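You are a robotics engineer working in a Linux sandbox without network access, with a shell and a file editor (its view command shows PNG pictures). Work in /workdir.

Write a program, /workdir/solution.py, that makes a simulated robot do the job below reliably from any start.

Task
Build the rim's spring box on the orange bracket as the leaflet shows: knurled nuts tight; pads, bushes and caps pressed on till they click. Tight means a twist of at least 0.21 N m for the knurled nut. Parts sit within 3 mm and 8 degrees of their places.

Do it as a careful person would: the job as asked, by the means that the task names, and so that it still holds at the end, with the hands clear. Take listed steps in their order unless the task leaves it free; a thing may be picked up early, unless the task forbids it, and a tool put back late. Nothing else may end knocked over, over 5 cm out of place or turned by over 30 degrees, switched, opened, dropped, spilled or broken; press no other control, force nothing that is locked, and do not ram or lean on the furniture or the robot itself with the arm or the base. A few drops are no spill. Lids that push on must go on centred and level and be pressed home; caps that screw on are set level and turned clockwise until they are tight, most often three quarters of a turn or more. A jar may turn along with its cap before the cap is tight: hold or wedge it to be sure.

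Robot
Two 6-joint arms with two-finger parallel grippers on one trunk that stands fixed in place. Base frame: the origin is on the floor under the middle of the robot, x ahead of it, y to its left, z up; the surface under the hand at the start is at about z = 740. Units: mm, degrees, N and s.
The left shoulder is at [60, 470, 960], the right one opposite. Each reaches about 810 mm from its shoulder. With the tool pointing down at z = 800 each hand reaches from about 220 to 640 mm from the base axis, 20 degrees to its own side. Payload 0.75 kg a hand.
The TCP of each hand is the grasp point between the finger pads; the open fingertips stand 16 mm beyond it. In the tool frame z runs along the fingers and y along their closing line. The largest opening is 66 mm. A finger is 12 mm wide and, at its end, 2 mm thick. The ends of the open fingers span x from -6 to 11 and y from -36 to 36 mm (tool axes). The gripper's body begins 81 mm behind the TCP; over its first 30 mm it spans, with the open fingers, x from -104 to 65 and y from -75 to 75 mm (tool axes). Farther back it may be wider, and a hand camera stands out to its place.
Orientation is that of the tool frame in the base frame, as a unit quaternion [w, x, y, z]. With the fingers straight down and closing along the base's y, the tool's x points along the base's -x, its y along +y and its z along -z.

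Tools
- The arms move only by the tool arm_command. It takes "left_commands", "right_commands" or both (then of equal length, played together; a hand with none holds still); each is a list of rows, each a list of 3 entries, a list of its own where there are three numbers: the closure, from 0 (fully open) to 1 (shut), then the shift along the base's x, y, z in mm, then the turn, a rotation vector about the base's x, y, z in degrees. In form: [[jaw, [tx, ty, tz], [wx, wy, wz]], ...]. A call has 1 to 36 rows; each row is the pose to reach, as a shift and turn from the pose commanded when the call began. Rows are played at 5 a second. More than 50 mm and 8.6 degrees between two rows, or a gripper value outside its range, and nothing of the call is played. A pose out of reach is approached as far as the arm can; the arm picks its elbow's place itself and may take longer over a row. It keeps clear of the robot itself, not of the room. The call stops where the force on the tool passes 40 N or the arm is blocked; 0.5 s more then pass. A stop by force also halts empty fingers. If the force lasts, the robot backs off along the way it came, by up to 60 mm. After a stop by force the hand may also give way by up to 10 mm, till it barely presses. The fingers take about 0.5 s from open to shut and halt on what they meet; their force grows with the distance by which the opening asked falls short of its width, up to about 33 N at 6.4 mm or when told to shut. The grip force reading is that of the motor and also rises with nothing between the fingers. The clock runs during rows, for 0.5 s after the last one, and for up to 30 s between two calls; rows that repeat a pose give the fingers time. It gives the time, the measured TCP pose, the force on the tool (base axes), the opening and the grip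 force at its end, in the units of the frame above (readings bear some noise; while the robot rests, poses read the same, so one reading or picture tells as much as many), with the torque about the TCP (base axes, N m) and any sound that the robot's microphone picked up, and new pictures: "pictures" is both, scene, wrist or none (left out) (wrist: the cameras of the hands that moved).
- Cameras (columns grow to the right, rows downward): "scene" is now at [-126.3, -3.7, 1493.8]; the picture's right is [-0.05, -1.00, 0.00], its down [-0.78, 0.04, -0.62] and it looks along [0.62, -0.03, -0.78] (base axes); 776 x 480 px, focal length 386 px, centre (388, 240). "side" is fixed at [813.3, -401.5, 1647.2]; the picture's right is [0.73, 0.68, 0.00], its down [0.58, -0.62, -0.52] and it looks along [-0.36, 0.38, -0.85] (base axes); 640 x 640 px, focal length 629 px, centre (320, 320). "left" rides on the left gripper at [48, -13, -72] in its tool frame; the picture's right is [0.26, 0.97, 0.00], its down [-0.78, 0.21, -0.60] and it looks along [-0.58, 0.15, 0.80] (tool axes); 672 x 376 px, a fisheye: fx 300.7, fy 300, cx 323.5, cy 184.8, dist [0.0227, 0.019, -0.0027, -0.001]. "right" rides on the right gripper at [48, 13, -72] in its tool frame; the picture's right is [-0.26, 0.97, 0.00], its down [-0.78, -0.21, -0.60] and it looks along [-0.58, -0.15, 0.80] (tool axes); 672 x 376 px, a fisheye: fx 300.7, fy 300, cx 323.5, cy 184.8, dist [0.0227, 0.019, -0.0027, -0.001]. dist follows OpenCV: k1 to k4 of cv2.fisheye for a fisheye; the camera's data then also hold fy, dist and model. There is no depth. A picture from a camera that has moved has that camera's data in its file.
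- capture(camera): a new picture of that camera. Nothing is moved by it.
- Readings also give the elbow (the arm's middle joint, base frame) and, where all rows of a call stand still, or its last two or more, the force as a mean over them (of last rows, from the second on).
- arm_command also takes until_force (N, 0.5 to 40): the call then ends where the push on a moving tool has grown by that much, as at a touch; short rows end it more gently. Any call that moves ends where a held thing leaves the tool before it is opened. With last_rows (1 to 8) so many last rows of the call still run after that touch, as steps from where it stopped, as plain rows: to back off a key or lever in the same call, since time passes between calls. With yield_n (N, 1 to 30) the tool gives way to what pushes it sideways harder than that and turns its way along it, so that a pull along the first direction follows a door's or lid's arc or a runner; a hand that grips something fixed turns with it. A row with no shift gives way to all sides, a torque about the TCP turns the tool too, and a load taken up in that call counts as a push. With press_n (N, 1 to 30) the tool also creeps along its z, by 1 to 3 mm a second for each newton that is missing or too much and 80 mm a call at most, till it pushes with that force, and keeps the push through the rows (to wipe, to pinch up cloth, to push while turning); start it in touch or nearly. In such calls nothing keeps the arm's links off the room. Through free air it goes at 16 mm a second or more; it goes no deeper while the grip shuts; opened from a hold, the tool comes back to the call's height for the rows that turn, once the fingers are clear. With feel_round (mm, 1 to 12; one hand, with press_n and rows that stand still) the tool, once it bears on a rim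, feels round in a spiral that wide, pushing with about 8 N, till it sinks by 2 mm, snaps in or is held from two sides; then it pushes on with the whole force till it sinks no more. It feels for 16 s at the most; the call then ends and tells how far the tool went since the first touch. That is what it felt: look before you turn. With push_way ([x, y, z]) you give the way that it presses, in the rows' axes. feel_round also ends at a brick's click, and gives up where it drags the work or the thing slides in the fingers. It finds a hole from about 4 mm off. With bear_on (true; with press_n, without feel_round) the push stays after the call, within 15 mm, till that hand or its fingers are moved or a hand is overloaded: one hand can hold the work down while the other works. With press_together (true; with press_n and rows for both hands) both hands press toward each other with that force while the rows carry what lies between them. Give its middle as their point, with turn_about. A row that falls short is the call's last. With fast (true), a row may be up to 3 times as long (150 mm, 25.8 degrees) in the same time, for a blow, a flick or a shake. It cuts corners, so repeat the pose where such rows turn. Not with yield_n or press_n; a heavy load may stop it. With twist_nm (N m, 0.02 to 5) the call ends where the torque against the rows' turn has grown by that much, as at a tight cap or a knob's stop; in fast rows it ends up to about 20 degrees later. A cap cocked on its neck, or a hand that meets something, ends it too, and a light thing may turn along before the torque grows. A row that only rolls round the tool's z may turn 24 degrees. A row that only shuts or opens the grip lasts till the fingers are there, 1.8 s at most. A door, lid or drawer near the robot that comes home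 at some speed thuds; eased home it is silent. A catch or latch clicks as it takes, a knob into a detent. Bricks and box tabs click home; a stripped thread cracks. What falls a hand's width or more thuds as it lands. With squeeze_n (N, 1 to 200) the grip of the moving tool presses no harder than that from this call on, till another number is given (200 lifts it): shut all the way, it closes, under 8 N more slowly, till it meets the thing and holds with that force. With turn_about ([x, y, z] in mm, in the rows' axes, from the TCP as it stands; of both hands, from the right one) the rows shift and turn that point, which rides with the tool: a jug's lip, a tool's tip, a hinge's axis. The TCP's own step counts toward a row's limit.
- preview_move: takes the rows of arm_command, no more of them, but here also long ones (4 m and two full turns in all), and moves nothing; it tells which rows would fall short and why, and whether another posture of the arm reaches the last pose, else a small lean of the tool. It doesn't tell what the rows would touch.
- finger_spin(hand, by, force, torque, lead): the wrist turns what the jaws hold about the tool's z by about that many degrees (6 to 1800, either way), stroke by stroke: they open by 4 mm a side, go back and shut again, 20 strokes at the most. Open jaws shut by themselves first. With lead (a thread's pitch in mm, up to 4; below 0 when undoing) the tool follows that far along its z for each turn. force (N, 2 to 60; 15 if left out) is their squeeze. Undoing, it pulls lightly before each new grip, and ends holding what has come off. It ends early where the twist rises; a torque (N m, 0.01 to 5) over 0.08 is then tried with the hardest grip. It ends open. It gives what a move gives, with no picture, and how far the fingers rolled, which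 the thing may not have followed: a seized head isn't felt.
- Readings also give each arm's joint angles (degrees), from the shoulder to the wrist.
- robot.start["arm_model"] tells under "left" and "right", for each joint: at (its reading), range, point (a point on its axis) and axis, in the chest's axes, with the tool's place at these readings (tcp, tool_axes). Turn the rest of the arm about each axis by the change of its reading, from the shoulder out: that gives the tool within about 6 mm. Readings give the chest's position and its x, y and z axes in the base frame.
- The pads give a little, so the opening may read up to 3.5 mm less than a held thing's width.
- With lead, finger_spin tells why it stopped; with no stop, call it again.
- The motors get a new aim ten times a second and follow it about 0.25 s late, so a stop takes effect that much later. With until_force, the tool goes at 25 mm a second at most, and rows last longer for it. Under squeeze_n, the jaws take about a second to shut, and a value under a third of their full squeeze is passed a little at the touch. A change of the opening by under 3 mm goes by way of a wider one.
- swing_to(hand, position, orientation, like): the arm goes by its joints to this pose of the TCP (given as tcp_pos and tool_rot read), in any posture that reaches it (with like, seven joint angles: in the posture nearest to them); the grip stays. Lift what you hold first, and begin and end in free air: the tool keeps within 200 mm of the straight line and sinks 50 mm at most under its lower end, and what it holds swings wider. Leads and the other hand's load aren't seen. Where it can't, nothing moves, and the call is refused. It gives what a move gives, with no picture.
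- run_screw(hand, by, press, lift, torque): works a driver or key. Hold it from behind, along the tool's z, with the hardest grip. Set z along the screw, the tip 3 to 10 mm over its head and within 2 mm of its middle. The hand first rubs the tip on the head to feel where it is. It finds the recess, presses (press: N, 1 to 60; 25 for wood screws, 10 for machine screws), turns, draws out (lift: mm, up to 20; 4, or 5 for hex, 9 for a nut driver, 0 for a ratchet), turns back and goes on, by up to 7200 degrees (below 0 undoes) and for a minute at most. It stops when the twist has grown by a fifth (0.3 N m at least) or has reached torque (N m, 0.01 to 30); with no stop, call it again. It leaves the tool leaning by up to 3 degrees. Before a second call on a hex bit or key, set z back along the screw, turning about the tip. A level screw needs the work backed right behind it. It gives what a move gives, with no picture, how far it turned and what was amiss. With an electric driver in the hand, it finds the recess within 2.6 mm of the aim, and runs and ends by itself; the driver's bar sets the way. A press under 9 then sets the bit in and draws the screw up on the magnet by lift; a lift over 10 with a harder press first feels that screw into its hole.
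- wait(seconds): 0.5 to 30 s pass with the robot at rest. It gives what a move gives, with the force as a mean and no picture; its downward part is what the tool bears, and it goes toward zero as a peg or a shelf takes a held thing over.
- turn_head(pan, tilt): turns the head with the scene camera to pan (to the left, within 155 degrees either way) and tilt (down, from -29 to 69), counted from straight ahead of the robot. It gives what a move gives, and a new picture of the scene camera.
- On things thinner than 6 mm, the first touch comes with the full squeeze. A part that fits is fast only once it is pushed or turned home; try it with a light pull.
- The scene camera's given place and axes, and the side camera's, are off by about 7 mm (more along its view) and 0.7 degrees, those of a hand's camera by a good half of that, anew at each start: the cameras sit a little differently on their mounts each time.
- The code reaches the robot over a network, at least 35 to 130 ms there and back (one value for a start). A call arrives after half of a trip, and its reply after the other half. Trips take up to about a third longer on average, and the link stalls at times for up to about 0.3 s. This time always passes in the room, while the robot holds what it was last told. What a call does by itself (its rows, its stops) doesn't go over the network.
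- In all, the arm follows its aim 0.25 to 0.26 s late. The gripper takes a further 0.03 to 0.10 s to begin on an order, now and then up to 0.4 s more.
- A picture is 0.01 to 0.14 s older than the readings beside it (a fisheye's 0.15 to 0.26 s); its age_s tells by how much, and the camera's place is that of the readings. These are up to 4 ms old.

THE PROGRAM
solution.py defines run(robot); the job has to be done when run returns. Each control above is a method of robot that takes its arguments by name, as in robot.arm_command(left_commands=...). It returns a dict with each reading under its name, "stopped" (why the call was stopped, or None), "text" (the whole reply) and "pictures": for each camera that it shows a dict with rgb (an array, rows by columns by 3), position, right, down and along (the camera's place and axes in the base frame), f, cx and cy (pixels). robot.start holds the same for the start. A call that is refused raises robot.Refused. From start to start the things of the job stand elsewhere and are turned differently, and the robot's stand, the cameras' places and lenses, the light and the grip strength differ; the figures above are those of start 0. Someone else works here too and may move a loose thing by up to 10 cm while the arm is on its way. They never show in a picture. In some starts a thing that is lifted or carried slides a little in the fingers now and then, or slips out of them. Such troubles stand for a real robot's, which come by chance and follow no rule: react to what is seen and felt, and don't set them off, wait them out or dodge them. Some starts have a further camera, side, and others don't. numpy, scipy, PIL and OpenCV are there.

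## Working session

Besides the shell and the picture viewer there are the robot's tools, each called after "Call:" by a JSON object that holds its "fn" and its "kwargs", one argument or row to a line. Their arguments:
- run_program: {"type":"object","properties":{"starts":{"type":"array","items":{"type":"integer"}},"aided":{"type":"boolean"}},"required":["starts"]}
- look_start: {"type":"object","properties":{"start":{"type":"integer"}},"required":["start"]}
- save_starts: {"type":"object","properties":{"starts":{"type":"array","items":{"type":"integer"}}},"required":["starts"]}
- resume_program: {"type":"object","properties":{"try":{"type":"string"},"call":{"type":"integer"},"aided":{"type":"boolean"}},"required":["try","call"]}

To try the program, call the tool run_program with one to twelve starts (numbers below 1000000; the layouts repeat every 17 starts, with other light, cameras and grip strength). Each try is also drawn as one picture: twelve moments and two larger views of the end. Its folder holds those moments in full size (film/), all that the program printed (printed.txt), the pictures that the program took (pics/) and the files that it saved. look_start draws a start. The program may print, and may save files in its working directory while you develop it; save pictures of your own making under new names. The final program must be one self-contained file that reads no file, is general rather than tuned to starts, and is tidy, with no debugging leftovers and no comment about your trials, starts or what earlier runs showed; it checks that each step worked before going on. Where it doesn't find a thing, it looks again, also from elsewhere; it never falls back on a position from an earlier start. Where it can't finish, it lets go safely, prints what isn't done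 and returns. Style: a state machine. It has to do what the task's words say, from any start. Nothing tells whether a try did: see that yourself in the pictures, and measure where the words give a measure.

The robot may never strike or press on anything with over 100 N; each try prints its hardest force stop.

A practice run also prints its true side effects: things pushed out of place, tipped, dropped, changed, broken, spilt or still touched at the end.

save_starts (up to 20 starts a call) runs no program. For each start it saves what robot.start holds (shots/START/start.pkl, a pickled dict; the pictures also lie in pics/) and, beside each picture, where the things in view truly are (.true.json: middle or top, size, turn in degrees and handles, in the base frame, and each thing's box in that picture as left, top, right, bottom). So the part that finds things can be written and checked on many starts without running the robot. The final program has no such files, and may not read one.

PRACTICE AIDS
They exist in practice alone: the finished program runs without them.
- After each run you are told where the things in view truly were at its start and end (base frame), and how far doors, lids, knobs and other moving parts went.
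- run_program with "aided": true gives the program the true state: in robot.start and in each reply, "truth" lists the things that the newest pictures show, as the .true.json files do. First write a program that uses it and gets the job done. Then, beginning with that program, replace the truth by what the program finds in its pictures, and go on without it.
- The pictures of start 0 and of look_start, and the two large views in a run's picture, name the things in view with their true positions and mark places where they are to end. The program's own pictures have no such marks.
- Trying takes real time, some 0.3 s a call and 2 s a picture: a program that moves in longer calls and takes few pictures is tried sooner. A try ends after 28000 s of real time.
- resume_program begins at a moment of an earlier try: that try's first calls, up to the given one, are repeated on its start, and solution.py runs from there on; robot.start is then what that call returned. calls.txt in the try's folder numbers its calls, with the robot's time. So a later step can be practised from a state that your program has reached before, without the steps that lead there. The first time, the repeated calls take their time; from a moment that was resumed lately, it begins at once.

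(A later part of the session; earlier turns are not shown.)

Call:
{"fn": "run_program", "kwargs": {
  "starts": [300,301,302,303,304,305,306,307,308,309],
  "aided": true
}}

```text
start 300: the program ran to its end; ended at 581 s after 360 calls; force stops 0; side effects: none; picture: runs/052_start300/film.png
truly, at the start (base frame, mm): rim bracket middle [541.0, 26.0, 794.0], turned -115.0 degrees; rocker plate middle [669.0, 241.0, 754.0], turned -101.0 degrees; hinge pin middle [677.0, -263.0, 770.0], turned -4.0 degrees; spring cup middle [443.0, 305.0, 757.0], turned -80.0 degrees; coil spring middle [493.0, -183.0, 774.0], turned -57.0 degrees; spring keeper middle [548.0, -266.0, 758.0], turned -57.0 degrees; keeper washer middle [449.0, -212.0, 761.0], turned -57.0 degrees; spring cup middle [452.0, 256.0, 757.0], turned -80.0 degrees; coil spring middle [521.0, -224.0, 774.0], turned 13.0 degrees; spring keeper middle [575.0, -308.0, 758.0], turned -57.0 degrees; keeper washer middle [476.0, -253.0, 761.0], turned -57.0 degrees; pin cap middle [686.0, -143.0, 770.0], turned -4.0 degrees; bump pad middle [383.0, 345.0, 760.0], turned -80.0 degrees; mounting bush middle [401.0, 247.0, 759.0], turned -80.0 degrees; knurled nut middle [504.0, -295.0, 758.0], turned -57.0 degrees; thread cap middle [433.0, -282.0, 759.0], turned -57.0 degrees
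truly, at the end (base frame, mm): rim bracket middle [309.0, -2.0, 794.0], turned -90.0 degrees; rocker plate middle [315.0, -3.0, 775.0], turned -91.0 degrees; hinge pin middle [259.0, 1.0, 771.0], turned 0.0 degrees; spring cup middle [444.0, 305.0, 757.0], turned -80.0 degrees; coil spring middle [493.0, -183.0, 774.0], turned -57.0 degrees; spring keeper middle [548.0, -266.0, 758.0], turned -57.0 degrees; keeper washer middle [449.0, -212.0, 761.0], turned -57.0 degrees; spring cup middle [452.0, 256.0, 757.0], turned -80.0 degrees; coil spring middle [521.0, -224.0, 774.0], turned 13.0 degrees; spring keeper middle [575.0, -308.0, 758.0], turned -57.0 degrees; keeper washer middle [476.0, -253.0, 761.0], turned -57.0 degrees; pin cap middle [260.0, 65.0, 771.0], turned 0.0 degrees; bump pad middle [367.0, -32.0, 753.0], turned -175.0 degrees; mounting bush middle [401.0, 247.0, 759.0], turned -80.0 degrees; knurled nut middle [504.0, -295.0, 758.0], turned -57.0 degrees; thread cap middle [433.0, -282.0, 759.0], turned -57.0 degrees

start 301: the program ran to its end; ended at 692 s after 427 calls; force stops 0; side effects: none; picture: runs/052_start301/film.png
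truly, at the start (base frame, mm): rim bracket middle [533.0, 8.0, 794.0], turned -94.0 degrees; rocker plate middle [649.0, 204.0, 754.0], turned -98.0 degrees; hinge pin middle [696.0, -285.0, 770.0], turned -3.0 degrees; spring cup middle [510.0, 272.0, 757.0], turned -92.0 degrees; coil spring middle [514.0, -142.0, 774.0], turned -85.0 degrees; spring keeper middle [524.0, -242.0, 758.0], turned -85.0 degrees; keeper washer middle [461.0, -147.0, 761.0], turned -85.0 degrees; spring cup middle [508.0, 222.0, 757.0], turned -92.0 degrees; coil spring middle [519.0, -192.0, 774.0], turned -15.0 degrees; spring keeper middle [528.0, -292.0, 758.0], turned -85.0 degrees; keeper washer middle [466.0, -197.0, 761.0], turned -85.0 degrees; pin cap middle [702.0, -166.0, 770.0], turned -3.0 degrees; bump pad middle [459.0, 324.0, 760.0], turned -92.0 degrees; mounting bush middle [456.0, 224.0, 759.0], turned -92.0 degrees; knurled nut middle [471.0, -247.0, 758.0], turned -85.0 degrees; thread cap middle [414.0, -202.0, 759.0], turned -85.0 degrees
truly, at the end (base frame, mm): rim bracket middle [314.0, -4.0, 794.0], turned -97.0 degrees; rocker plate middle [319.0, -3.0, 775.0], turned -98.0 degrees; hinge pin middle [264.0, 4.0, 771.0], turned -7.0 degrees; spring cup middle [510.0, 271.0, 757.0], turned -92.0 degrees; coil spring middle [514.0, -142.0, 774.0], turned -85.0 degrees; spring keeper middle [524.0, -242.0, 758.0], turned -85.0 degrees; keeper washer middle [461.0, -147.0, 761.0], turned -85.0 degrees; spring cup middle [508.0, 221.0, 757.0], turned -92.0 degrees; coil spring middle [519.0, -192.0, 774.0], turned -15.0 degrees; spring keeper middle [528.0, -292.0, 758.0], turned -85.0 degrees; keeper washer middle [466.0, -197.0, 761.0], turned -85.0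 degrees; pin cap middle [272.0, 68.0, 771.0], turned 173.0 degrees; bump pad middle [368.0, -41.0, 753.0], turned 105.0 degrees; mounting bush middle [456.0, 223.0, 759.0], turned -92.0 degrees; knurled nut middle [471.0, -247.0, 758.0], turned -85.0 degrees; thread cap middle [414.0, -202.0, 759.0], turned -85.0 degrees
Setback in FETCH: the rocker is not where it was
Setback in FIX: the pin sticks

start 302: the program ran to its end; ended at 1075 s after 568 calls; force stops 0; side effects: none; picture: runs/052_start302/film.png
truly, at the start (base frame, mm): rim bracket middle [585.0, 18.0, 794.0], turned -76.0 degrees; rocker plate middle [679.0, 230.0, 754.0], turned -88.0 degrees; hinge pin middle [704.0, -291.0, 770.0], turned -4.0 degrees; spring cup middle [521.0, 340.0, 757.0], turned -69.0 degrees; coil spring middle [587.0, -183.0, 774.0], turned -94.0 degrees; spring keeper middle [580.0, -283.0, 758.0], turned -94.0 degrees; keeper washer middle [534.0, -179.0, 761.0], turned -94.0 degrees; spring cup middle [539.0, 293.0, 757.0], turned -69.0 degrees; coil spring middle [583.0, -233.0, 774.0], turned -24.0 degrees; spring keeper middle [576.0, -333.0, 758.0], turned -94.0 degrees; keeper washer middle [531.0, -229.0, 761.0], turned -94.0 degrees; pin cap middle [712.0, -171.0, 770.0], turned -4.0 degrees; bump pad middle [455.0, 368.0, 760.0], turned -69.0 degrees; mounting bush middle [490.0, 275.0, 759.0], turned -69.0 degrees; knurled nut middle [527.0, -279.0, 758.0], turned -94.0 degrees; thread cap middle [479.0, -225.0, 759.0], turned -94.0 degrees
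truly, at the end (base frame, mm): rim bracket middle [311.0, -3.0, 794.0], turned -88.0 degrees; rocker plate middle [317.0, -3.0, 775.0], turned -88.0 degrees; hinge pin middle [433.0, -198.0, 747.0], turned 172.0 degrees; spring cup middle [521.0, 339.0, 757.0], turned -69.0 degrees; coil spring middle [587.0, -183.0, 774.0], turned -94.0 degrees; spring keeper middle [580.0, -283.0, 758.0], turned -94.0 degrees; keeper washer middle [534.0, -179.0, 761.0], turned -94.0 degrees; spring cup middle [539.0, 293.0, 757.0], turned -69.0 degrees; coil spring middle [583.0, -233.0, 774.0], turned -24.0 degrees; spring keeper middle [576.0, -333.0, 758.0], turned -94.0 degrees; keeper washer middle [531.0, -229.0, 761.0], turned -94.0 degrees; pin cap middle [712.0, -171.0, 770.0], turned -11.0 degrees; bump pad middle [370.0, -31.0, 753.0], turned 134.0 degrees; mounting bush middle [491.0, 274.0, 759.0], turned -69.0 degrees; knurled nut middle [527.0, -279.0, 758.0], turned -94.0 degrees; thread cap middle [479.0, -225.0, 759.0], turned -94.0 degrees
Setback in FIT: the pin has left the fingers
Setback in CHECK: the pin is not on its seat
Setback in CHECK: the pin is not on its seat
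Setback in CHECK: the pin is not on its seat
Setback in FETCH: the pin is not where it was
Setback in CHECK: the pin is not on its seat
Setback in FETCH: the pin is not where it was
Setback in CHECK: the pin is not on its seat
Setback in FETCH: the pin was missed
Setback in CHECK: the pin is not on its seat
Setback in SEARCH: the pin is nowhere to be seen
Not done, since the pin is nowhere to be seen: pin, pin cap

start 303: the program ran to its end; ended at 849 s after 520 calls; force stops 0; side effects: none; picture: runs/052_start303/film.png
truly, at the start (base frame, mm): rim bracket middle [566.0, 16.0, 794.0], turned -78.0 degrees; rocker plate middle [663.0, 244.0, 754.0], turned -107.0 degrees; hinge pin middle [677.0, -278.0, 770.0], turned 9.0 degrees; spring cup middle [500.0, 311.0, 757.0], turned -91.0 degrees; coil spring middle [504.0, -176.0, 774.0], turned -90.0 degrees; spring keeper middle [505.0, -276.0, 758.0], turned -90.0 degrees; keeper washer middle [451.0, -176.0, 761.0], turned -90.0 degrees; spring cup middle [498.0, 261.0, 757.0], turned -91.0 degrees; coil spring middle [504.0, -226.0, 774.0], turned -20.0 degrees; spring keeper middle [505.0, -326.0, 758.0], turned -90.0 degrees; keeper washer middle [451.0, -226.0, 761.0], turned -90.0 degrees; pin cap middle [659.0, -160.0, 770.0], turned 9.0 degrees; bump pad middle [449.0, 362.0, 760.0], turned -91.0 degrees; mounting bush middle [446.0, 262.0, 759.0], turned -91.0 degrees; knurled nut middle [452.0, -276.0, 758.0], turned -90.0 degrees; thread cap middle [399.0, -226.0, 759.0], turned -90.0 degrees
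truly, at the end (base frame, mm): rim bracket middle [300.0, -19.0, 794.0], turned -91.0 degrees; rocker plate middle [663.0, 244.0, 754.0], turned -107.0 degrees; hinge pin middle [677.0, -278.0, 770.0], turned 9.0 degrees; spring cup middle [500.0, 311.0, 757.0], turned -91.0 degrees; coil spring middle [320.0, 6.0, 767.0], turned -47.0 degrees; spring keeper middle [322.0, 9.0, 796.0], turned -56.0 degrees; keeper washer middle [451.0, -176.0, 761.0], turned -90.0 degrees; spring cup middle [498.0, 261.0, 757.0], turned -91.0 degrees; coil spring middle [321.0, -49.0, 767.0], turned 16.0 degrees; spring keeper middle [322.0, -47.0, 796.0], turned -49.0 degrees; keeper washer middle [452.0, -226.0, 761.0], turned -90.0 degrees; pin cap middle [659.0, -160.0, 770.0], turned 9.0 degrees; bump pad middle [449.0, 362.0, 760.0], turned -91.0 degrees; mounting bush middle [446.0, 262.0, 759.0], turned -91.0 degrees; knurled nut middle [321.0, -47.0, 838.0], turned -111.0 degrees; thread cap middle [322.0, 9.0, 846.0], turned -52.0 degrees
Setback in FIT: the spring has left the fingers
Setback in REGRASP: the spring is not where it was
Setback in FIT: the spring has left the fingers
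Setback in FIT: the keeper has left the fingers
Setback in FIT: the keeper has left the fingers
Setback in FIT: the nut has left the fingers
Setback in FIT: the thread cap has left the fingers
Setback in FETCH: the thread cap is not where it was

start 304: the program crashed; ended at 1052 s after 552 calls; force stops 0; side effects: none; picture: runs/052_start304/film.png
truly, at the start (base frame, mm): rim bracket middle [576.0, 31.0, 794.0], turned -82.0 degrees; rocker plate middle [670.0, 260.0, 754.0], turned -81.0 degrees; hinge pin middle [674.0, -270.0, 770.0], turned 16.0 degrees; spring cup middle [472.0, 282.0, 757.0], turned -117.0 degrees; coil spring middle [495.0, -143.0, 774.0], turned -90.0 degrees; spring keeper middle [495.0, -243.0, 758.0], turned -90.0 degrees; keeper washer middle [442.0, -143.0, 761.0], turned -90.0 degrees; spring cup middle [449.0, 238.0, 757.0], turned -117.0 degrees; coil spring middle [495.0, -193.0, 774.0], turned -20.0 degrees; spring keeper middle [496.0, -293.0, 758.0], turned -90.0 degrees; keeper washer middle [442.0, -193.0, 761.0], turned -90.0 degrees; pin cap middle [641.0, -155.0, 770.0], turned 16.0 degrees; bump pad middle [449.0, 351.0, 760.0], turned -117.0 degrees; mounting bush middle [403.0, 262.0, 759.0], turned -117.0 degrees; knurled nut middle [442.0, -243.0, 758.0], turned -90.0 degrees; thread cap middle [390.0, -194.0, 759.0], turned -90.0 degrees
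truly, at the end (base frame, mm): rim bracket middle [304.0, 5.0, 794.0], turned -88.0 degrees; rocker plate middle [670.0, 260.0, 754.0], turned -81.0 degrees; hinge pin middle [674.0, -270.0, 770.0], turned 16.0 degrees; spring cup middle [472.0, 282.0, 757.0], turned -117.0 degrees; coil spring middle [495.0, -143.0, 774.0], turned -90.0 degrees; spring keeper middle [440.0, -60.0, 746.0], turned -92.0 degrees; keeper washer middle [402.0, -86.0, 741.0], turned -90.0 degrees; spring cup middle [449.0, 238.0, 757.0], turned -117.0 degrees; coil spring middle [495.0, -193.0, 774.0], turned -20.0 degrees; spring keeper middle [496.0, -293.0, 758.0], turned -90.0 degrees; keeper washer middle [327.0, -22.0, 746.0], turned 47.0 degrees; pin cap middle [641.0, -155.0, 770.0], turned 16.0 degrees; bump pad middle [449.0, 351.0, 760.0], turned -117.0 degrees; mounting bush middle [403.0, 262.0, 759.0], turned -117.0 degrees; knurled nut middle [327.0, -22.0, 838.0], turned -65.0 degrees; thread cap middle [325.0, 34.0, 846.0], turned -66.0 degrees
Setback in FIT: the washer has left the fingers
Setback in SEARCH: the washer is nowhere to be seen
Setback in FETCH: the washer is not where it was
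Setback in SEARCH: the washer is nowhere to be seen
Setback in FIT: the washer has left the fingers
Setback in FIT: the thread cap has left the fingers
Setback in FIT: the nut has left the fingers
Setback in FIT: the keeper has left the fingers
Setback in FIT: the keeper does not go on
cap

start 305: the program crashed; ended at 1053 s after 523 calls; force stops 0; side effects: none; picture: runs/052_start305/film.png
truly, at the start (base frame, mm): rim bracket middle [531.0, 18.0, 794.0], turned -89.0 degrees; rocker plate middle [664.0, 234.0, 754.0], turned -123.0 degrees; hinge pin middle [601.0, -301.0, 770.0], turned 6.0 degrees; spring cup middle [496.0, 279.0, 757.0], turned -74.0 degrees; coil spring middle [520.0, -194.0, 774.0], turned -100.0 degrees; spring keeper middle [501.0, -293.0, 758.0], turned -100.0 degrees; keeper washer middle [467.0, -185.0, 761.0], turned -100.0 degrees; spring cup middle [509.0, 231.0, 757.0], turned -74.0 degrees; coil spring middle [511.0, -244.0, 774.0], turned -30.0 degrees; spring keeper middle [492.0, -342.0, 758.0], turned -100.0 degrees; keeper washer middle [458.0, -234.0, 761.0], turned -100.0 degrees; pin cap middle [588.0, -182.0, 770.0], turned 6.0 degrees; bump pad middle [432.0, 313.0, 760.0], turned -74.0 degrees; mounting bush middle [459.0, 217.0, 759.0], turned -74.0 degrees; knurled nut middle [449.0, -283.0, 758.0], turned -100.0 degrees; thread cap middle [407.0, -225.0, 759.0], turned -100.0 degrees
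truly, at the end (base frame, mm): rim bracket middle [304.0, -11.0, 794.0], turned -93.0 degrees; rocker plate middle [622.0, 291.0, 754.0], turned -127.0 degrees; hinge pin middle [601.0, -301.0, 770.0], turned 6.0 degrees; spring cup middle [496.0, 279.0, 757.0], turned -74.0 degrees; coil spring middle [519.0, -195.0, 774.0], turned -100.0 degrees; spring keeper middle [501.0, -293.0, 758.0], turned -100.0 degrees; keeper washer middle [327.0, 16.0, 746.0], turned -9.0 degrees; spring cup middle [509.0, 231.0, 757.0], turned -74.0 degrees; coil spring middle [510.0, -244.0, 774.0], turned -30.0 degrees; spring keeper middle [492.0, -342.0, 758.0], turned -100.0 degrees; keeper washer middle [324.0, -40.0, 746.0], turned -35.0 degrees; pin cap middle [588.0, -182.0, 770.0], turned 6.0 degrees; bump pad middle [432.0, 313.0, 760.0], turned -74.0 degrees; mounting bush middle [459.0, 217.0, 759.0], turned -74.0 degrees; knurled nut middle [307.0, -191.0, 746.0], turned -55.0 degrees; thread cap middle [272.0, -191.0, 747.0], turned 94.0 degrees
Setback in FIT: the washer has left the fingers
Setback in FIT: the nut has left the fingers
Setback in FETCH: the nut is not where it was
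Setback in SEARCH: the nut is nowhere to be seen
Setback in SEARCH: the nut is nowhere to be seen
Setback in FIT: the washer has left the fingers
Setback in FIT: the thread cap has left the fingers
cap

start 306: the program ran to its end; ended at 1004 s after 583 calls; force stops 3, the hardest at 43 N; side effects: none; picture: runs/052_start306/film.png
truly, at the start (base frame, mm): rim bracket middle [587.0, 13.0, 794.0], turned -82.0 degrees; rocker plate middle [647.0, 245.0, 754.0], turned -95.0 degrees; hinge pin middle [671.0, -267.0, 770.0], turned 0.0 degrees; spring cup middle [471.0, 290.0, 757.0], turned -117.0 degrees; coil spring middle [574.0, -196.0, 774.0], turned -99.0 degrees; spring keeper middle [559.0, -295.0, 758.0], turned -99.0 degrees; keeper washer middle [521.0, -188.0, 761.0], turned -99.0 degrees; spring cup middle [448.0, 245.0, 757.0], turned -117.0 degrees; coil spring middle [566.0, -245.0, 774.0], turned -29.0 degrees; spring keeper middle [551.0, -344.0, 758.0], turned -99.0 degrees; keeper washer middle [514.0, -238.0, 761.0], turned -99.0 degrees; pin cap middle [670.0, -147.0, 770.0], turned 0.0 degrees; bump pad middle [447.0, 358.0, 760.0], turned -117.0 degrees; mounting bush middle [402.0, 269.0, 759.0], turned -117.0 degrees; knurled nut middle [507.0, -287.0, 758.0], turned -99.0 degrees; thread cap middle [463.0, -230.0, 759.0], turned -99.0 degrees
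truly, at the end (base frame, mm): rim bracket middle [317.0, -43.0, 794.0], turned -90.0 degrees; rocker plate middle [647.0, 245.0, 754.0], turned -95.0 degrees; hinge pin middle [671.0, -267.0, 770.0], turned 0.0 degrees; spring cup middle [471.0, 290.0, 757.0], turned -117.0 degrees; coil spring middle [338.0, -17.0, 770.0], turned 170.0 degrees; spring keeper middle [339.0, -16.0, 794.0], turned -86.0 degrees; keeper washer middle [392.0, -64.0, 746.0], turned -98.0 degrees; spring cup middle [339.0, -16.0, 750.0], turned -163.0 degrees; coil spring middle [563.0, -242.0, 774.0], turned -27.0 degrees; spring keeper middle [550.0, -341.0, 758.0], turned -97.0 degrees; keeper washer middle [339.0, -15.0, 802.0], turned 75.0 degrees; pin cap middle [670.0, -147.0, 770.0], turned 0.0 degrees; bump pad middle [447.0, 358.0, 760.0], turned -117.0 degrees; mounting bush middle [402.0, 269.0, 759.0], turned -117.0 degrees; knurled nut middle [338.0, -71.0, 838.0], turned -144.0 degrees; thread cap middle [415.0, -115.0, 747.0], turned -177.0 degrees
Setback in FIT: the cup has left the fingers
Setback in FIT: the spring has left the fingers
Setback in REGRASP: the right arm was stopped in row 1 (right hand): the held thing left the tool; the commanded pose is now the measured one
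Setback in FIT: the keeper has left the fingers
Setback in FIT: the washer has left the fingers
Setback in FETCH: the right hand has come down on something
Setback in REGRASP: the washer was missed
Setback in FIT: the nut has left the fingers
Setback in FIT: the thread cap has left the fingers
Setback in REGRASP: the right arm was stopped in row 26 (right hand): the force on the tool passed its limit at 40 N (the readings are from after the stop); the commanded pose is now the measured one
Setback in REGRASP: the right arm was stopped in row 9 (right hand): the force on the tool passed its limit at 43 N (the readings are from after the stop); the commanded pose is now the measured one
Setback in REGRASP: the left arm was stopped in row 10 (left hand): the force on the tool passed its limit at 40 N (the readings are from after the stop); the commanded pose is now the measured one

start 307: the program crashed; ended at 1051 s after 508 calls; force stops 0; side effects: sb base is still touched; picture: runs/052_start307/film.png
truly, at the start (base frame, mm): rim bracket middle [576.0, 32.0, 794.0], turned -97.0 degrees; rocker plate middle [664.0, 211.0, 754.0], turned -83.0 degrees; hinge pin middle [658.0, -282.0, 770.0], turned -22.0 degrees; spring cup middle [486.0, 287.0, 757.0], turned -106.0 degrees; coil spring middle [545.0, -131.0, 774.0], turned -93.0 degrees; spring keeper middle [540.0, -231.0, 758.0], turned -93.0 degrees; keeper washer middle [492.0, -128.0, 761.0], turned -93.0 degrees; spring cup middle [472.0, 239.0, 757.0], turned -106.0 degrees; coil spring middle [542.0, -181.0, 774.0], turned -23.0 degrees; spring keeper middle [537.0, -281.0, 758.0], turned -93.0 degrees; keeper washer middle [489.0, -178.0, 761.0], turned -93.0 degrees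; pin cap middle [703.0, -171.0, 770.0], turned -22.0 degrees; bump pad middle [450.0, 349.0, 760.0], turned -106.0 degrees; mounting bush middle [422.0, 253.0, 759.0], turned -106.0 degrees; knurled nut middle [487.0, -228.0, 758.0], turned -93.0 degrees; thread cap middle [437.0, -176.0, 759.0], turned -93.0 degrees
truly, at the end (base frame, mm): rim bracket middle [324.0, -8.0, 794.0], turned -89.0 degrees; rocker plate middle [664.0, 211.0, 754.0], turned -83.0 degrees; hinge pin middle [658.0, -282.0, 770.0], turned -22.0 degrees; spring cup middle [486.0, 287.0, 757.0], turned -106.0 degrees; coil spring middle [545.0, -131.0, 774.0], turned -93.0 degrees; spring keeper middle [540.0, -231.0, 758.0], turned -93.0 degrees; keeper washer middle [492.0, -128.0, 761.0], turned -93.0 degrees; spring cup middle [472.0, 239.0, 757.0], turned -106.0 degrees; coil spring middle [542.0, -181.0, 774.0], turned -23.0 degrees; spring keeper middle [537.0, -281.0, 758.0], turned -93.0 degrees; keeper washer middle [489.0, -178.0, 761.0], turned -93.0 degrees; pin cap middle [703.0, -171.0, 770.0], turned -22.0 degrees; bump pad middle [383.0, -37.0, 753.0], turned -68.0 degrees; mounting bush middle [415.0, -40.0, 747.0], turned -148.0 degrees; knurled nut middle [487.0, -228.0, 758.0], turned -93.0 degrees; thread cap middle [437.0, -176.0, 759.0], turned -93.0 degrees
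Setback in FIT: the bush has left the fingers
Setback in FETCH: the bush is not where it was
Setback in FIT: the pad has left the fingers
Setback in FIT: the bush has left the fingers
Setback in REGRASP: the bush is not where it was
Setback in REGRASP: the bush is not where it was
Setback in FETCH: the pad is not where it was
Setback in FIT: the pad has left the fingers
cap

start 308: the program ran to its end; ended at 1020 s after 558 calls; force stops 0; side effects: none; picture: runs/052_start308/film.png
truly, at the start (base frame, mm): rim bracket middle [532.0, -4.0, 794.0], turned -78.0 degrees; rocker plate middle [666.0, 257.0, 754.0], turned -58.0 degrees; hinge pin middle [695.0, -197.0, 770.0], turned 12.0 degrees; spring cup middle [492.0, 307.0, 757.0], turned -86.0 degrees; coil spring middle [511.0, -158.0, 774.0], turned -89.0 degrees; spring keeper middle [514.0, -258.0, 758.0], turned -89.0 degrees; keeper washer middle [458.0, -160.0, 761.0], turned -89.0 degrees; spring cup middle [495.0, 257.0, 757.0], turned -86.0 degrees; coil spring middle [512.0, -208.0, 774.0], turned -19.0 degrees; spring keeper middle [515.0, -308.0, 758.0], turned -89.0 degrees; keeper washer middle [459.0, -210.0, 761.0], turned -89.0 degrees; pin cap middle [671.0, -79.0, 770.0], turned 12.0 degrees; bump pad middle [437.0, 353.0, 760.0], turned -86.0 degrees; mounting bush middle [443.0, 253.0, 759.0], turned -86.0 degrees; knurled nut middle [461.0, -260.0, 758.0], turned -89.0 degrees; thread cap middle [408.0, -211.0, 759.0], turned -89.0 degrees
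truly, at the end (base frame, mm): rim bracket middle [321.0, -21.0, 794.0], turned -90.0 degrees; rocker plate middle [666.0, 257.0, 754.0], turned -58.0 degrees; hinge pin middle [695.0, -197.0, 770.0], turned 12.0 degrees; spring cup middle [492.0, 307.0, 757.0], turned -86.0 degrees; coil spring middle [340.0, 5.0, 767.0], turned -74.0 degrees; spring keeper middle [342.0, 7.0, 796.0], turned 17.0 degrees; keeper washer middle [449.0, -159.0, 759.0], turned -88.0 degrees; spring cup middle [495.0, 257.0, 757.0], turned -86.0 degrees; coil spring middle [343.0, -49.0, 767.0], turned 1.0 degrees; spring keeper middle [332.0, 140.0, 754.0], turned 122.0 degrees; keeper washer middle [460.0, -209.0, 761.0], turned -89.0 degrees; pin cap middle [671.0, -79.0, 770.0], turned 12.0 degrees; bump pad middle [437.0, 353.0, 760.0], turned -86.0 degrees; mounting bush middle [443.0, 253.0, 759.0], turned -86.0 degrees; knurled nut middle [343.0, -48.0, 838.0], turned -103.0 degrees; thread cap middle [342.0, 8.0, 846.0], turned -71.0 degrees
Setback in FIT: the spring has left the fingers
Setback in FIT: the spring has left the fingers
Setback in FIT: the keeper has left the fingers
Setback in FETCH: the keeper is not where it was
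Setback in FIT: the keeper has left the fingers
Setback in REGRASP: the keeper is not where it was
Setback in REGRASP: the keeper is not where it was
Setback in REGRASP: the keeper is not where it was
Setback in FIT: the nut has left the fingers
Setback in FIT: the thread cap has left the fingers

start 309: the program ran to its end; ended at 791 s after 471 calls; force stops 0; side effects: none; picture: runs/052_start309/film.png
truly, at the start (base frame, mm): rim bracket middle [578.0, 8.0, 794.0], turned -91.0 degrees; rocker plate middle [659.0, 203.0, 754.0], turned -107.0 degrees; hinge pin middle [609.0, -300.0, 770.0], turned 17.0 degrees; spring cup middle [470.0, 271.0, 757.0], turned -63.0 degrees; coil spring middle [427.0, -147.0, 774.0], turned -70.0 degrees; spring keeper middle [460.0, -241.0, 758.0], turned -70.0 degrees; keeper washer middle [377.0, -165.0, 761.0], turned -70.0 degrees; spring cup middle [492.0, 226.0, 757.0], turned -63.0 degrees; coil spring middle [444.0, -194.0, 774.0], turned 0.0 degrees; spring keeper middle [477.0, -288.0, 758.0], turned -70.0 degrees; keeper washer middle [394.0, -212.0, 761.0], turned -70.0 degrees; pin cap middle [573.0, -186.0, 770.0], turned 17.0 degrees; bump pad middle [401.0, 292.0, 760.0], turned -63.0 degrees; mounting bush middle [446.0, 203.0, 759.0], turned -63.0 degrees; knurled nut middle [411.0, -259.0, 758.0], turned -70.0 degrees; thread cap middle [345.0, -230.0, 759.0], turned -70.0 degrees
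truly, at the end (base frame, mm): rim bracket middle [326.0, -20.0, 794.0], turned -91.0 degrees; rocker plate middle [659.0, 204.0, 754.0], turned -106.0 degrees; hinge pin middle [609.0, -300.0, 770.0], turned 17.0 degrees; spring cup middle [470.0, 271.0, 757.0], turned -63.0 degrees; coil spring middle [427.0, -147.0, 774.0], turned -70.0 degrees; spring keeper middle [349.0, 7.0, 753.0], turned -87.0 degrees; keeper washer middle [349.0, 8.0, 746.0], turned -118.0 degrees; spring cup middle [492.0, 226.0, 757.0], turned -63.0 degrees; coil spring middle [444.0, -194.0, 774.0], turned 0.0 degrees; spring keeper middle [477.0, -288.0, 758.0], turned -70.0 degrees; keeper washer middle [348.0, -49.0, 746.0], turned -130.0 degrees; pin cap middle [573.0, -186.0, 770.0], turned 17.0 degrees; bump pad middle [401.0, 292.0, 760.0], turned -63.0 degrees; mounting bush middle [446.0, 203.0, 759.0], turned -63.0 degrees; knurled nut middle [348.0, -49.0, 838.0], turned -132.0 degrees; thread cap middle [347.0, -20.0, 752.0], turned -69.0 degrees
Setback in FIT: the washer has left the fingers
Setback in FIT: the washer has left the fingers
Setback in FIT: the thread cap has left the fingers
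Setback in REGRASP: the thread cap is not where it was
Setback in FETCH: the thread cap is not where it was
Setback in FETCH: the thread cap is not where it was
Setback in FETCH: the thread cap is not where it was
Setback in FETCH: the thread cap is not where it was
Setback in FIT: the nut has left the fingers
Setback in FIT: the keeper has left the fingers
```

```bash
cd /workdir; cp solution_051.py solution.py; for d in runs/052_*; do echo "== $d"; grep -E "^\[.*\] N |FORCED|RECOVERED|GAVE UP|MISAIM|TROUBLE" $d/log.txt | sed 's/  */ /g' | cut -c1-130; done
```

```text
== runs/052_start300
[ 0.0 #0] N 300 /workdir/runs/052_start300
[ 344.9 #216] MISAIM [-2.6 0. -4.8]
[ 363.2 #229] MISAIM [-3.2 0. 3. ]
== runs/052_start301
[ 0.0 #0] N 301 /workdir/runs/052_start301
[ 256.8 #163] TROUBLE the rocker is not where it was
[ 421.2 #252] MISAIM [-3.4 0. 2.5]
[ 438.7 #265] MISAIM [-3.9 0. 5.5]
[ 443.9 #269] TROUBLE the pin sticks
[ 455.9 #279] MISAIM [ 4.5 0. -4. ]
[ 473.6 #292] MISAIM [3. 0. 2.1]
[ 493.3 #307] MISAIM [5.5 0. 0.5]
[ 521.2 #322] MISAIM [-1.6 0. 5.1]
== runs/052_start302
[ 0.0 #0] N 302 /workdir/runs/052_start302
[ 378.6 #230] FORCED DROP pin 0.6 [ 432.9 -191.9 906.3]
[ 382.2 #232] TROUBLE the pin has left the fingers
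[ 425.8 #260] TROUBLE the pin is not on its seat
[ 492.8 #304] TROUBLE the pin is not on its seat
[ 534.3 #331] TROUBLE the pin is not on its seat
[ 553.0 #342] TROUBLE the pin is not where it was
[ 616.0 #384] TROUBLE the pin is not on its seat
[ 634.6 #395] TROUBLE the pin is not where it was
[ 699.8 #438] TROUBLE the pin is not on its seat
[ 739.2 #459] TROUBLE the pin was missed
[ 804.7 #502] TROUBLE the pin is not on its seat
[1058.8 #561] TROUBLE the pin is nowhere to be seen
== runs/052_start303
[ 0.0 #0] N 303 /workdir/runs/052_start303
[ 124.0 #91] FORCED DROP spring -0.19 [ 510.3 -174.7 884.1]
[ 127.7 #93] TROUBLE the spring has left the fingers
[ 183.9 #118] TROUBLE the spring is not where it was
[ 327.5 #194] RECOVERED spring in 204 setbacks 4
[ 351.6 #207] FORCED DROP spring 0.1 [ 490.1 -204.1 911.6]
[ 355.2 #209] TROUBLE the spring has left the fingers
[ 438.0 #265] RECOVERED spring in 86 setbacks 1
[ 458.5 #276] FORCED DROP keeper 0.67 [387.1 -80.8 892.4]
[ 461.8 #278] TROUBLE the keeper has left the fingers
[ 527.2 #316] RECOVERED keeper in 69 setbacks 1
[ 549.0 #329] FORCED DROP keeper -0.1 [ 512.1 -324.2 881.4]
[ 553.1 #331] TROUBLE the keeper has left the fingers
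[ 621.8 #376] RECOVERED keeper in 73 setbacks 1
[ 641.1 #387] FORCED DROP nut 0.68 [ 364. -117.1 890.3]
[ 643.9 #389] TROUBLE the nut has left the fingers
[ 720.6 #438] RECOVERED nut in 80 setbacks 1
[ 742.2 #452] FORCED DROP thread cap -0.34 [ 407.2 -224. 837.4]
[ 746.2 #454] TROUBLE the thread cap has left the fingers
[ 773.0 #470] TROUBLE the thread cap is not where it was
[ 836.6 #513] RECOVERED thread cap in 94 setbacks 2
== runs/052_start304
[ 0.0 #0] N 304 /workdir/runs/052_start304
[ 152.3 #107] FORCED DROP washer 0.31 [402.3 -84.7 893.1]
[ 155.6 #109] TROUBLE the washer has left the fingers
[ 301.4 #171] TROUBLE the washer is nowhere to be seen
[ 352.5 #194] TROUBLE the washer is not where it was
[ 449.5 #237] TROUBLE the washer is nowhere to be seen
[ 449.5 #237] GAVE UP washer TRUE [402.0,-86.0,741.0] [442.0,-193.0,761.0]
[ 486.8 #257] FORCED DROP washer 0.8 [349.2 -43.7 887.2]
[ 490.1 #259] TROUBLE the washer has left the fingers
[ 587.1 #313] RECOVERED washer in 100 setbacks 1
[ 609.8 #326] FORCED DROP thread cap 0.06 [ 389. -178.9 890.5]
[ 613.9 #328] TROUBLE the thread cap has left the fingers
[ 684.6 #371] RECOVERED thread cap in 75 setbacks 1
[ 707.0 #383] FORCED DROP nut 0.41 [ 400. -151.9 891.4]
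[ 710.2 #385] TROUBLE the nut has left the fingers
[ 773.9 #426] RECOVERED nut in 67 setbacks 1
[ 793.3 #438] FORCED DROP keeper -0.19 [ 500.6 -240.7 865.2]
[ 797.5 #440] TROUBLE the keeper has left the fingers
[1001.3 #525] TROUBLE the keeper does not go on
== runs/052_start305
[ 0.0 #0] N 305 /workdir/runs/052_start305
[ 116.7 #83] FORCED DROP washer 0.54 [391.6 -69.3 888.3]
[ 119.8 #85] TROUBLE the washer has left the fingers
[ 242.6 #157] RECOVERED washer in 126 setbacks 1
[ 266.7 #170] FORCED DROP nut 0.5 [ 391.1 -152.8 893.9]
[ 269.5 #172] TROUBLE the nut has left the fingers
[ 326.5 #199] TROUBLE the nut is not where it was
[ 549.7 #292] TROUBLE the nut is nowhere to be seen
[ 709.3 #353] TROUBLE the nut is nowhere to be seen
[ 709.3 #353] GAVE UP nut TRUE [301.0,-189.0,746.0]
[ 744.1 #373] FORCED DROP washer 0.15 [ 439.4 -200.1 891.6]
[ 747.3 #375] TROUBLE the washer has left the fingers
[ 860.7 #439] RECOVERED washer in 117 setbacks 1
[ 880.8 #451] FORCED DROP thread cap 0.3 [ 386.3 -146.7 893.2]
[ 884.4 #453] TROUBLE the thread cap has left the fingers
== runs/052_start306
[ 0.0 #0] N 306 /workdir/runs/052_start306
[ 144.8 #106] FORCED DROP cup -0.42 [446.9 249.2 819.9]
[ 148.8 #108] TROUBLE the cup has left the fingers
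[ 216.4 #146] RECOVERED cup in 72 setbacks 1
[ 247.6 #162] FORCED DROP spring -0.06 [ 564.9 -201.8 904.5]
[ 251.6 #164] TROUBLE the spring has left the fingers
[ 311.7 #195] TROUBLE the right arm was stopped in row 1 (right hand): the held thing left the tool; the commanded pose is now the
[ 464.4 #282] RECOVERED spring in 217 setbacks 4
[ 493.6 #299] FORCED DROP keeper -0.28 [ 563.1 -291. 853. ]
[ 498.0 #301] TROUBLE the keeper has left the fingers
[ 563.4 #338] RECOVERED keeper in 70 setbacks 1
[ 587.5 #351] FORCED DROP washer 0.75 [377.9 -45.3 891.4]
[ 590.2 #353] TROUBLE the washer has left the fingers
[ 639.2 #381] TROUBLE the right hand has come down on something
[ 682.1 #404] TROUBLE the washer was missed
[ 754.7 #450] RECOVERED washer in 167 setbacks 4
[ 777.6 #462] FORCED DROP nut 0.91 [347.7 -77.3 893.9]
[ 780.1 #464] TROUBLE the nut has left the fingers
[ 835.0 #500] RECOVERED nut in 57 setbacks 1
[ 857.9 #514] FORCED DROP thread cap 0.73 [366.1 -62. 894.9]
[ 861.1 #516] TROUBLE the thread cap has left the fingers
[ 901.0 #534] TROUBLE the right arm was stopped in row 26 (right hand): the force on the tool passed its limit at 40 N (the readin
[ 942.3 #552] TROUBLE the right arm was stopped in row 9 (right hand): the force on the tool passed its limit at 43 N (the reading
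[ 986.1 #572] TROUBLE the left arm was stopped in row 10 (left hand): the force on the tool passed its limit at 40 N (the readings
[ 986.1 #572] GAVE UP thread cap TRUE [415.0,-115.0,747.0]T180
== runs/052_start307
[ 0.0 #0] N 307 /workdir/runs/052_start307
[ 119.3 #83] FORCED DROP bush 0.42 [391.2 175.6 896.1]
[ 126.0 #86] TROUBLE the bush has left the fingers
[ 277.3 #151] TROUBLE the bush is not where it was
[ 419.6 #214] RECOVERED bush in 300 setbacks 5
[ 440.2 #225] FORCED DROP pad 0.48 [408.7 199.7 895.7]
[ 447.3 #228] TROUBLE the pad has left the fingers
[ 511.6 #263] RECOVERED pad in 71 setbacks 1
[ 534.5 #274] FORCED DROP bush 0.45 [397.4 131.8 891.6]
[ 538.6 #276] TROUBLE the bush has left the fingers
[ 694.0 #340] TROUBLE the bush is not where it was
[ 743.4 #359] TROUBLE the bush is not where it was
[ 743.4 #359] GAVE UP bush TRUE [449.0,0.0,752.0]T90
[ 764.6 #370] TROUBLE the pad is not where it was
[ 809.1 #396] FORCED DROP pad 0.81 [379.5 83.8 894.8]
[ 817.0 #399] TROUBLE the pad has left the fingers
[1021.1 #490] RECOVERED pad in 212 setbacks 4
== runs/052_start308
[ 0.0 #0] N 308 /workdir/runs/052_start308
[ 92.8 #64] FORCED DROP spring 0.5 [427.4 -79.4 914.1]
[ 95.7 #66] TROUBLE the spring has left the fingers
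[ 183.4 #118] RECOVERED spring in 91 setbacks 1
[ 243.7 #155] FORCED DROP spring 0.3 [ 463.1 -159.3 914.3]
[ 247.0 #157] TROUBLE the spring has left the fingers
[ 405.9 #239] RECOVERED spring in 162 setbacks 2
[ 428.9 #252] FORCED DROP keeper 0.73 [389.2 -63.5 894.5]
[ 432.2 #254] TROUBLE the keeper has left the fingers
[ 478.5 #274] TROUBLE the keeper is not where it was
[ 556.6 #316] RECOVERED keeper in 128 setbacks 2
[ 581.6 #330] FORCED DROP keeper 0.23 [ 481.4 -246.4 899.2]
[ 585.3 #332] TROUBLE the keeper has left the fingers
[ 706.9 #385] TROUBLE the keeper is not where it was
[ 743.6 #402] TROUBLE the keeper is not where it was
[ 811.9 #431] TROUBLE the keeper is not where it was
[ 811.9 #431] GAVE UP keeper TRUE [342.0,7.0,796.0] [332.0,140.0,754.0]T90
[ 845.2 #451] FORCED DROP nut -0.14 [ 464.5 -256.3 874.4]
[ 848.9 #453] TROUBLE the nut has left the fingers
[ 919.0 #496] RECOVERED nut in 74 setbacks 1
[ 937.5 #508] FORCED DROP thread cap -0.39 [ 413.3 -209.5 828.8]
[ 941.6 #510] TROUBLE the thread cap has left the fingers
[1006.2 #551] RECOVERED thread cap in 69 setbacks 1
== runs/052_start309
[ 0.0 #0] N 309 /workdir/runs/052_start309
[ 113.0 #83] FORCED DROP washer -0.16 [ 376. -160.5 865.4]
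[ 116.8 #85] TROUBLE the washer has left the fingers
[ 258.8 #158] RECOVERED washer in 146 setbacks 1
[ 278.5 #170] FORCED DROP washer -0.41 [ 393.6 -208.6 825.3]
[ 282.1 #172] TROUBLE the washer has left the fingers
[ 399.9 #254] RECOVERED washer in 121 setbacks 1
[ 422.0 #267] FORCED DROP thread cap 0.93 [351.5 -5.3 886.8]
[ 424.8 #269] TROUBLE the thread cap has left the fingers
[ 475.7 #292] TROUBLE the thread cap is not where it was
[ 502.9 #306] TROUBLE the thread cap is not where it was
[ 530.5 #320] TROUBLE the thread cap is not where it was
[ 558.8 #334] TROUBLE the thread cap is not where it was
[ 585.9 #348] TROUBLE the thread cap is not where it was
[ 585.9 #348] GAVE UP thread cap TRUE [349.0,-16.0,752.0]
[ 622.5 #369] FORCED DROP nut 0.39 [ 386.7 -174.7 893.2]
[ 625.5 #371] TROUBLE the nut has left the fingers
[ 689.2 #411] RECOVERED nut in 67 setbacks 1
[ 706.4 #422] FORCED DROP keeper -0.14 [ 461.3 -236.5 874.5]
[ 710.4 #424] TROUBLE the keeper has left the fingers
[ 779.7 #464] RECOVERED keeper in 73 setbacks 1
```

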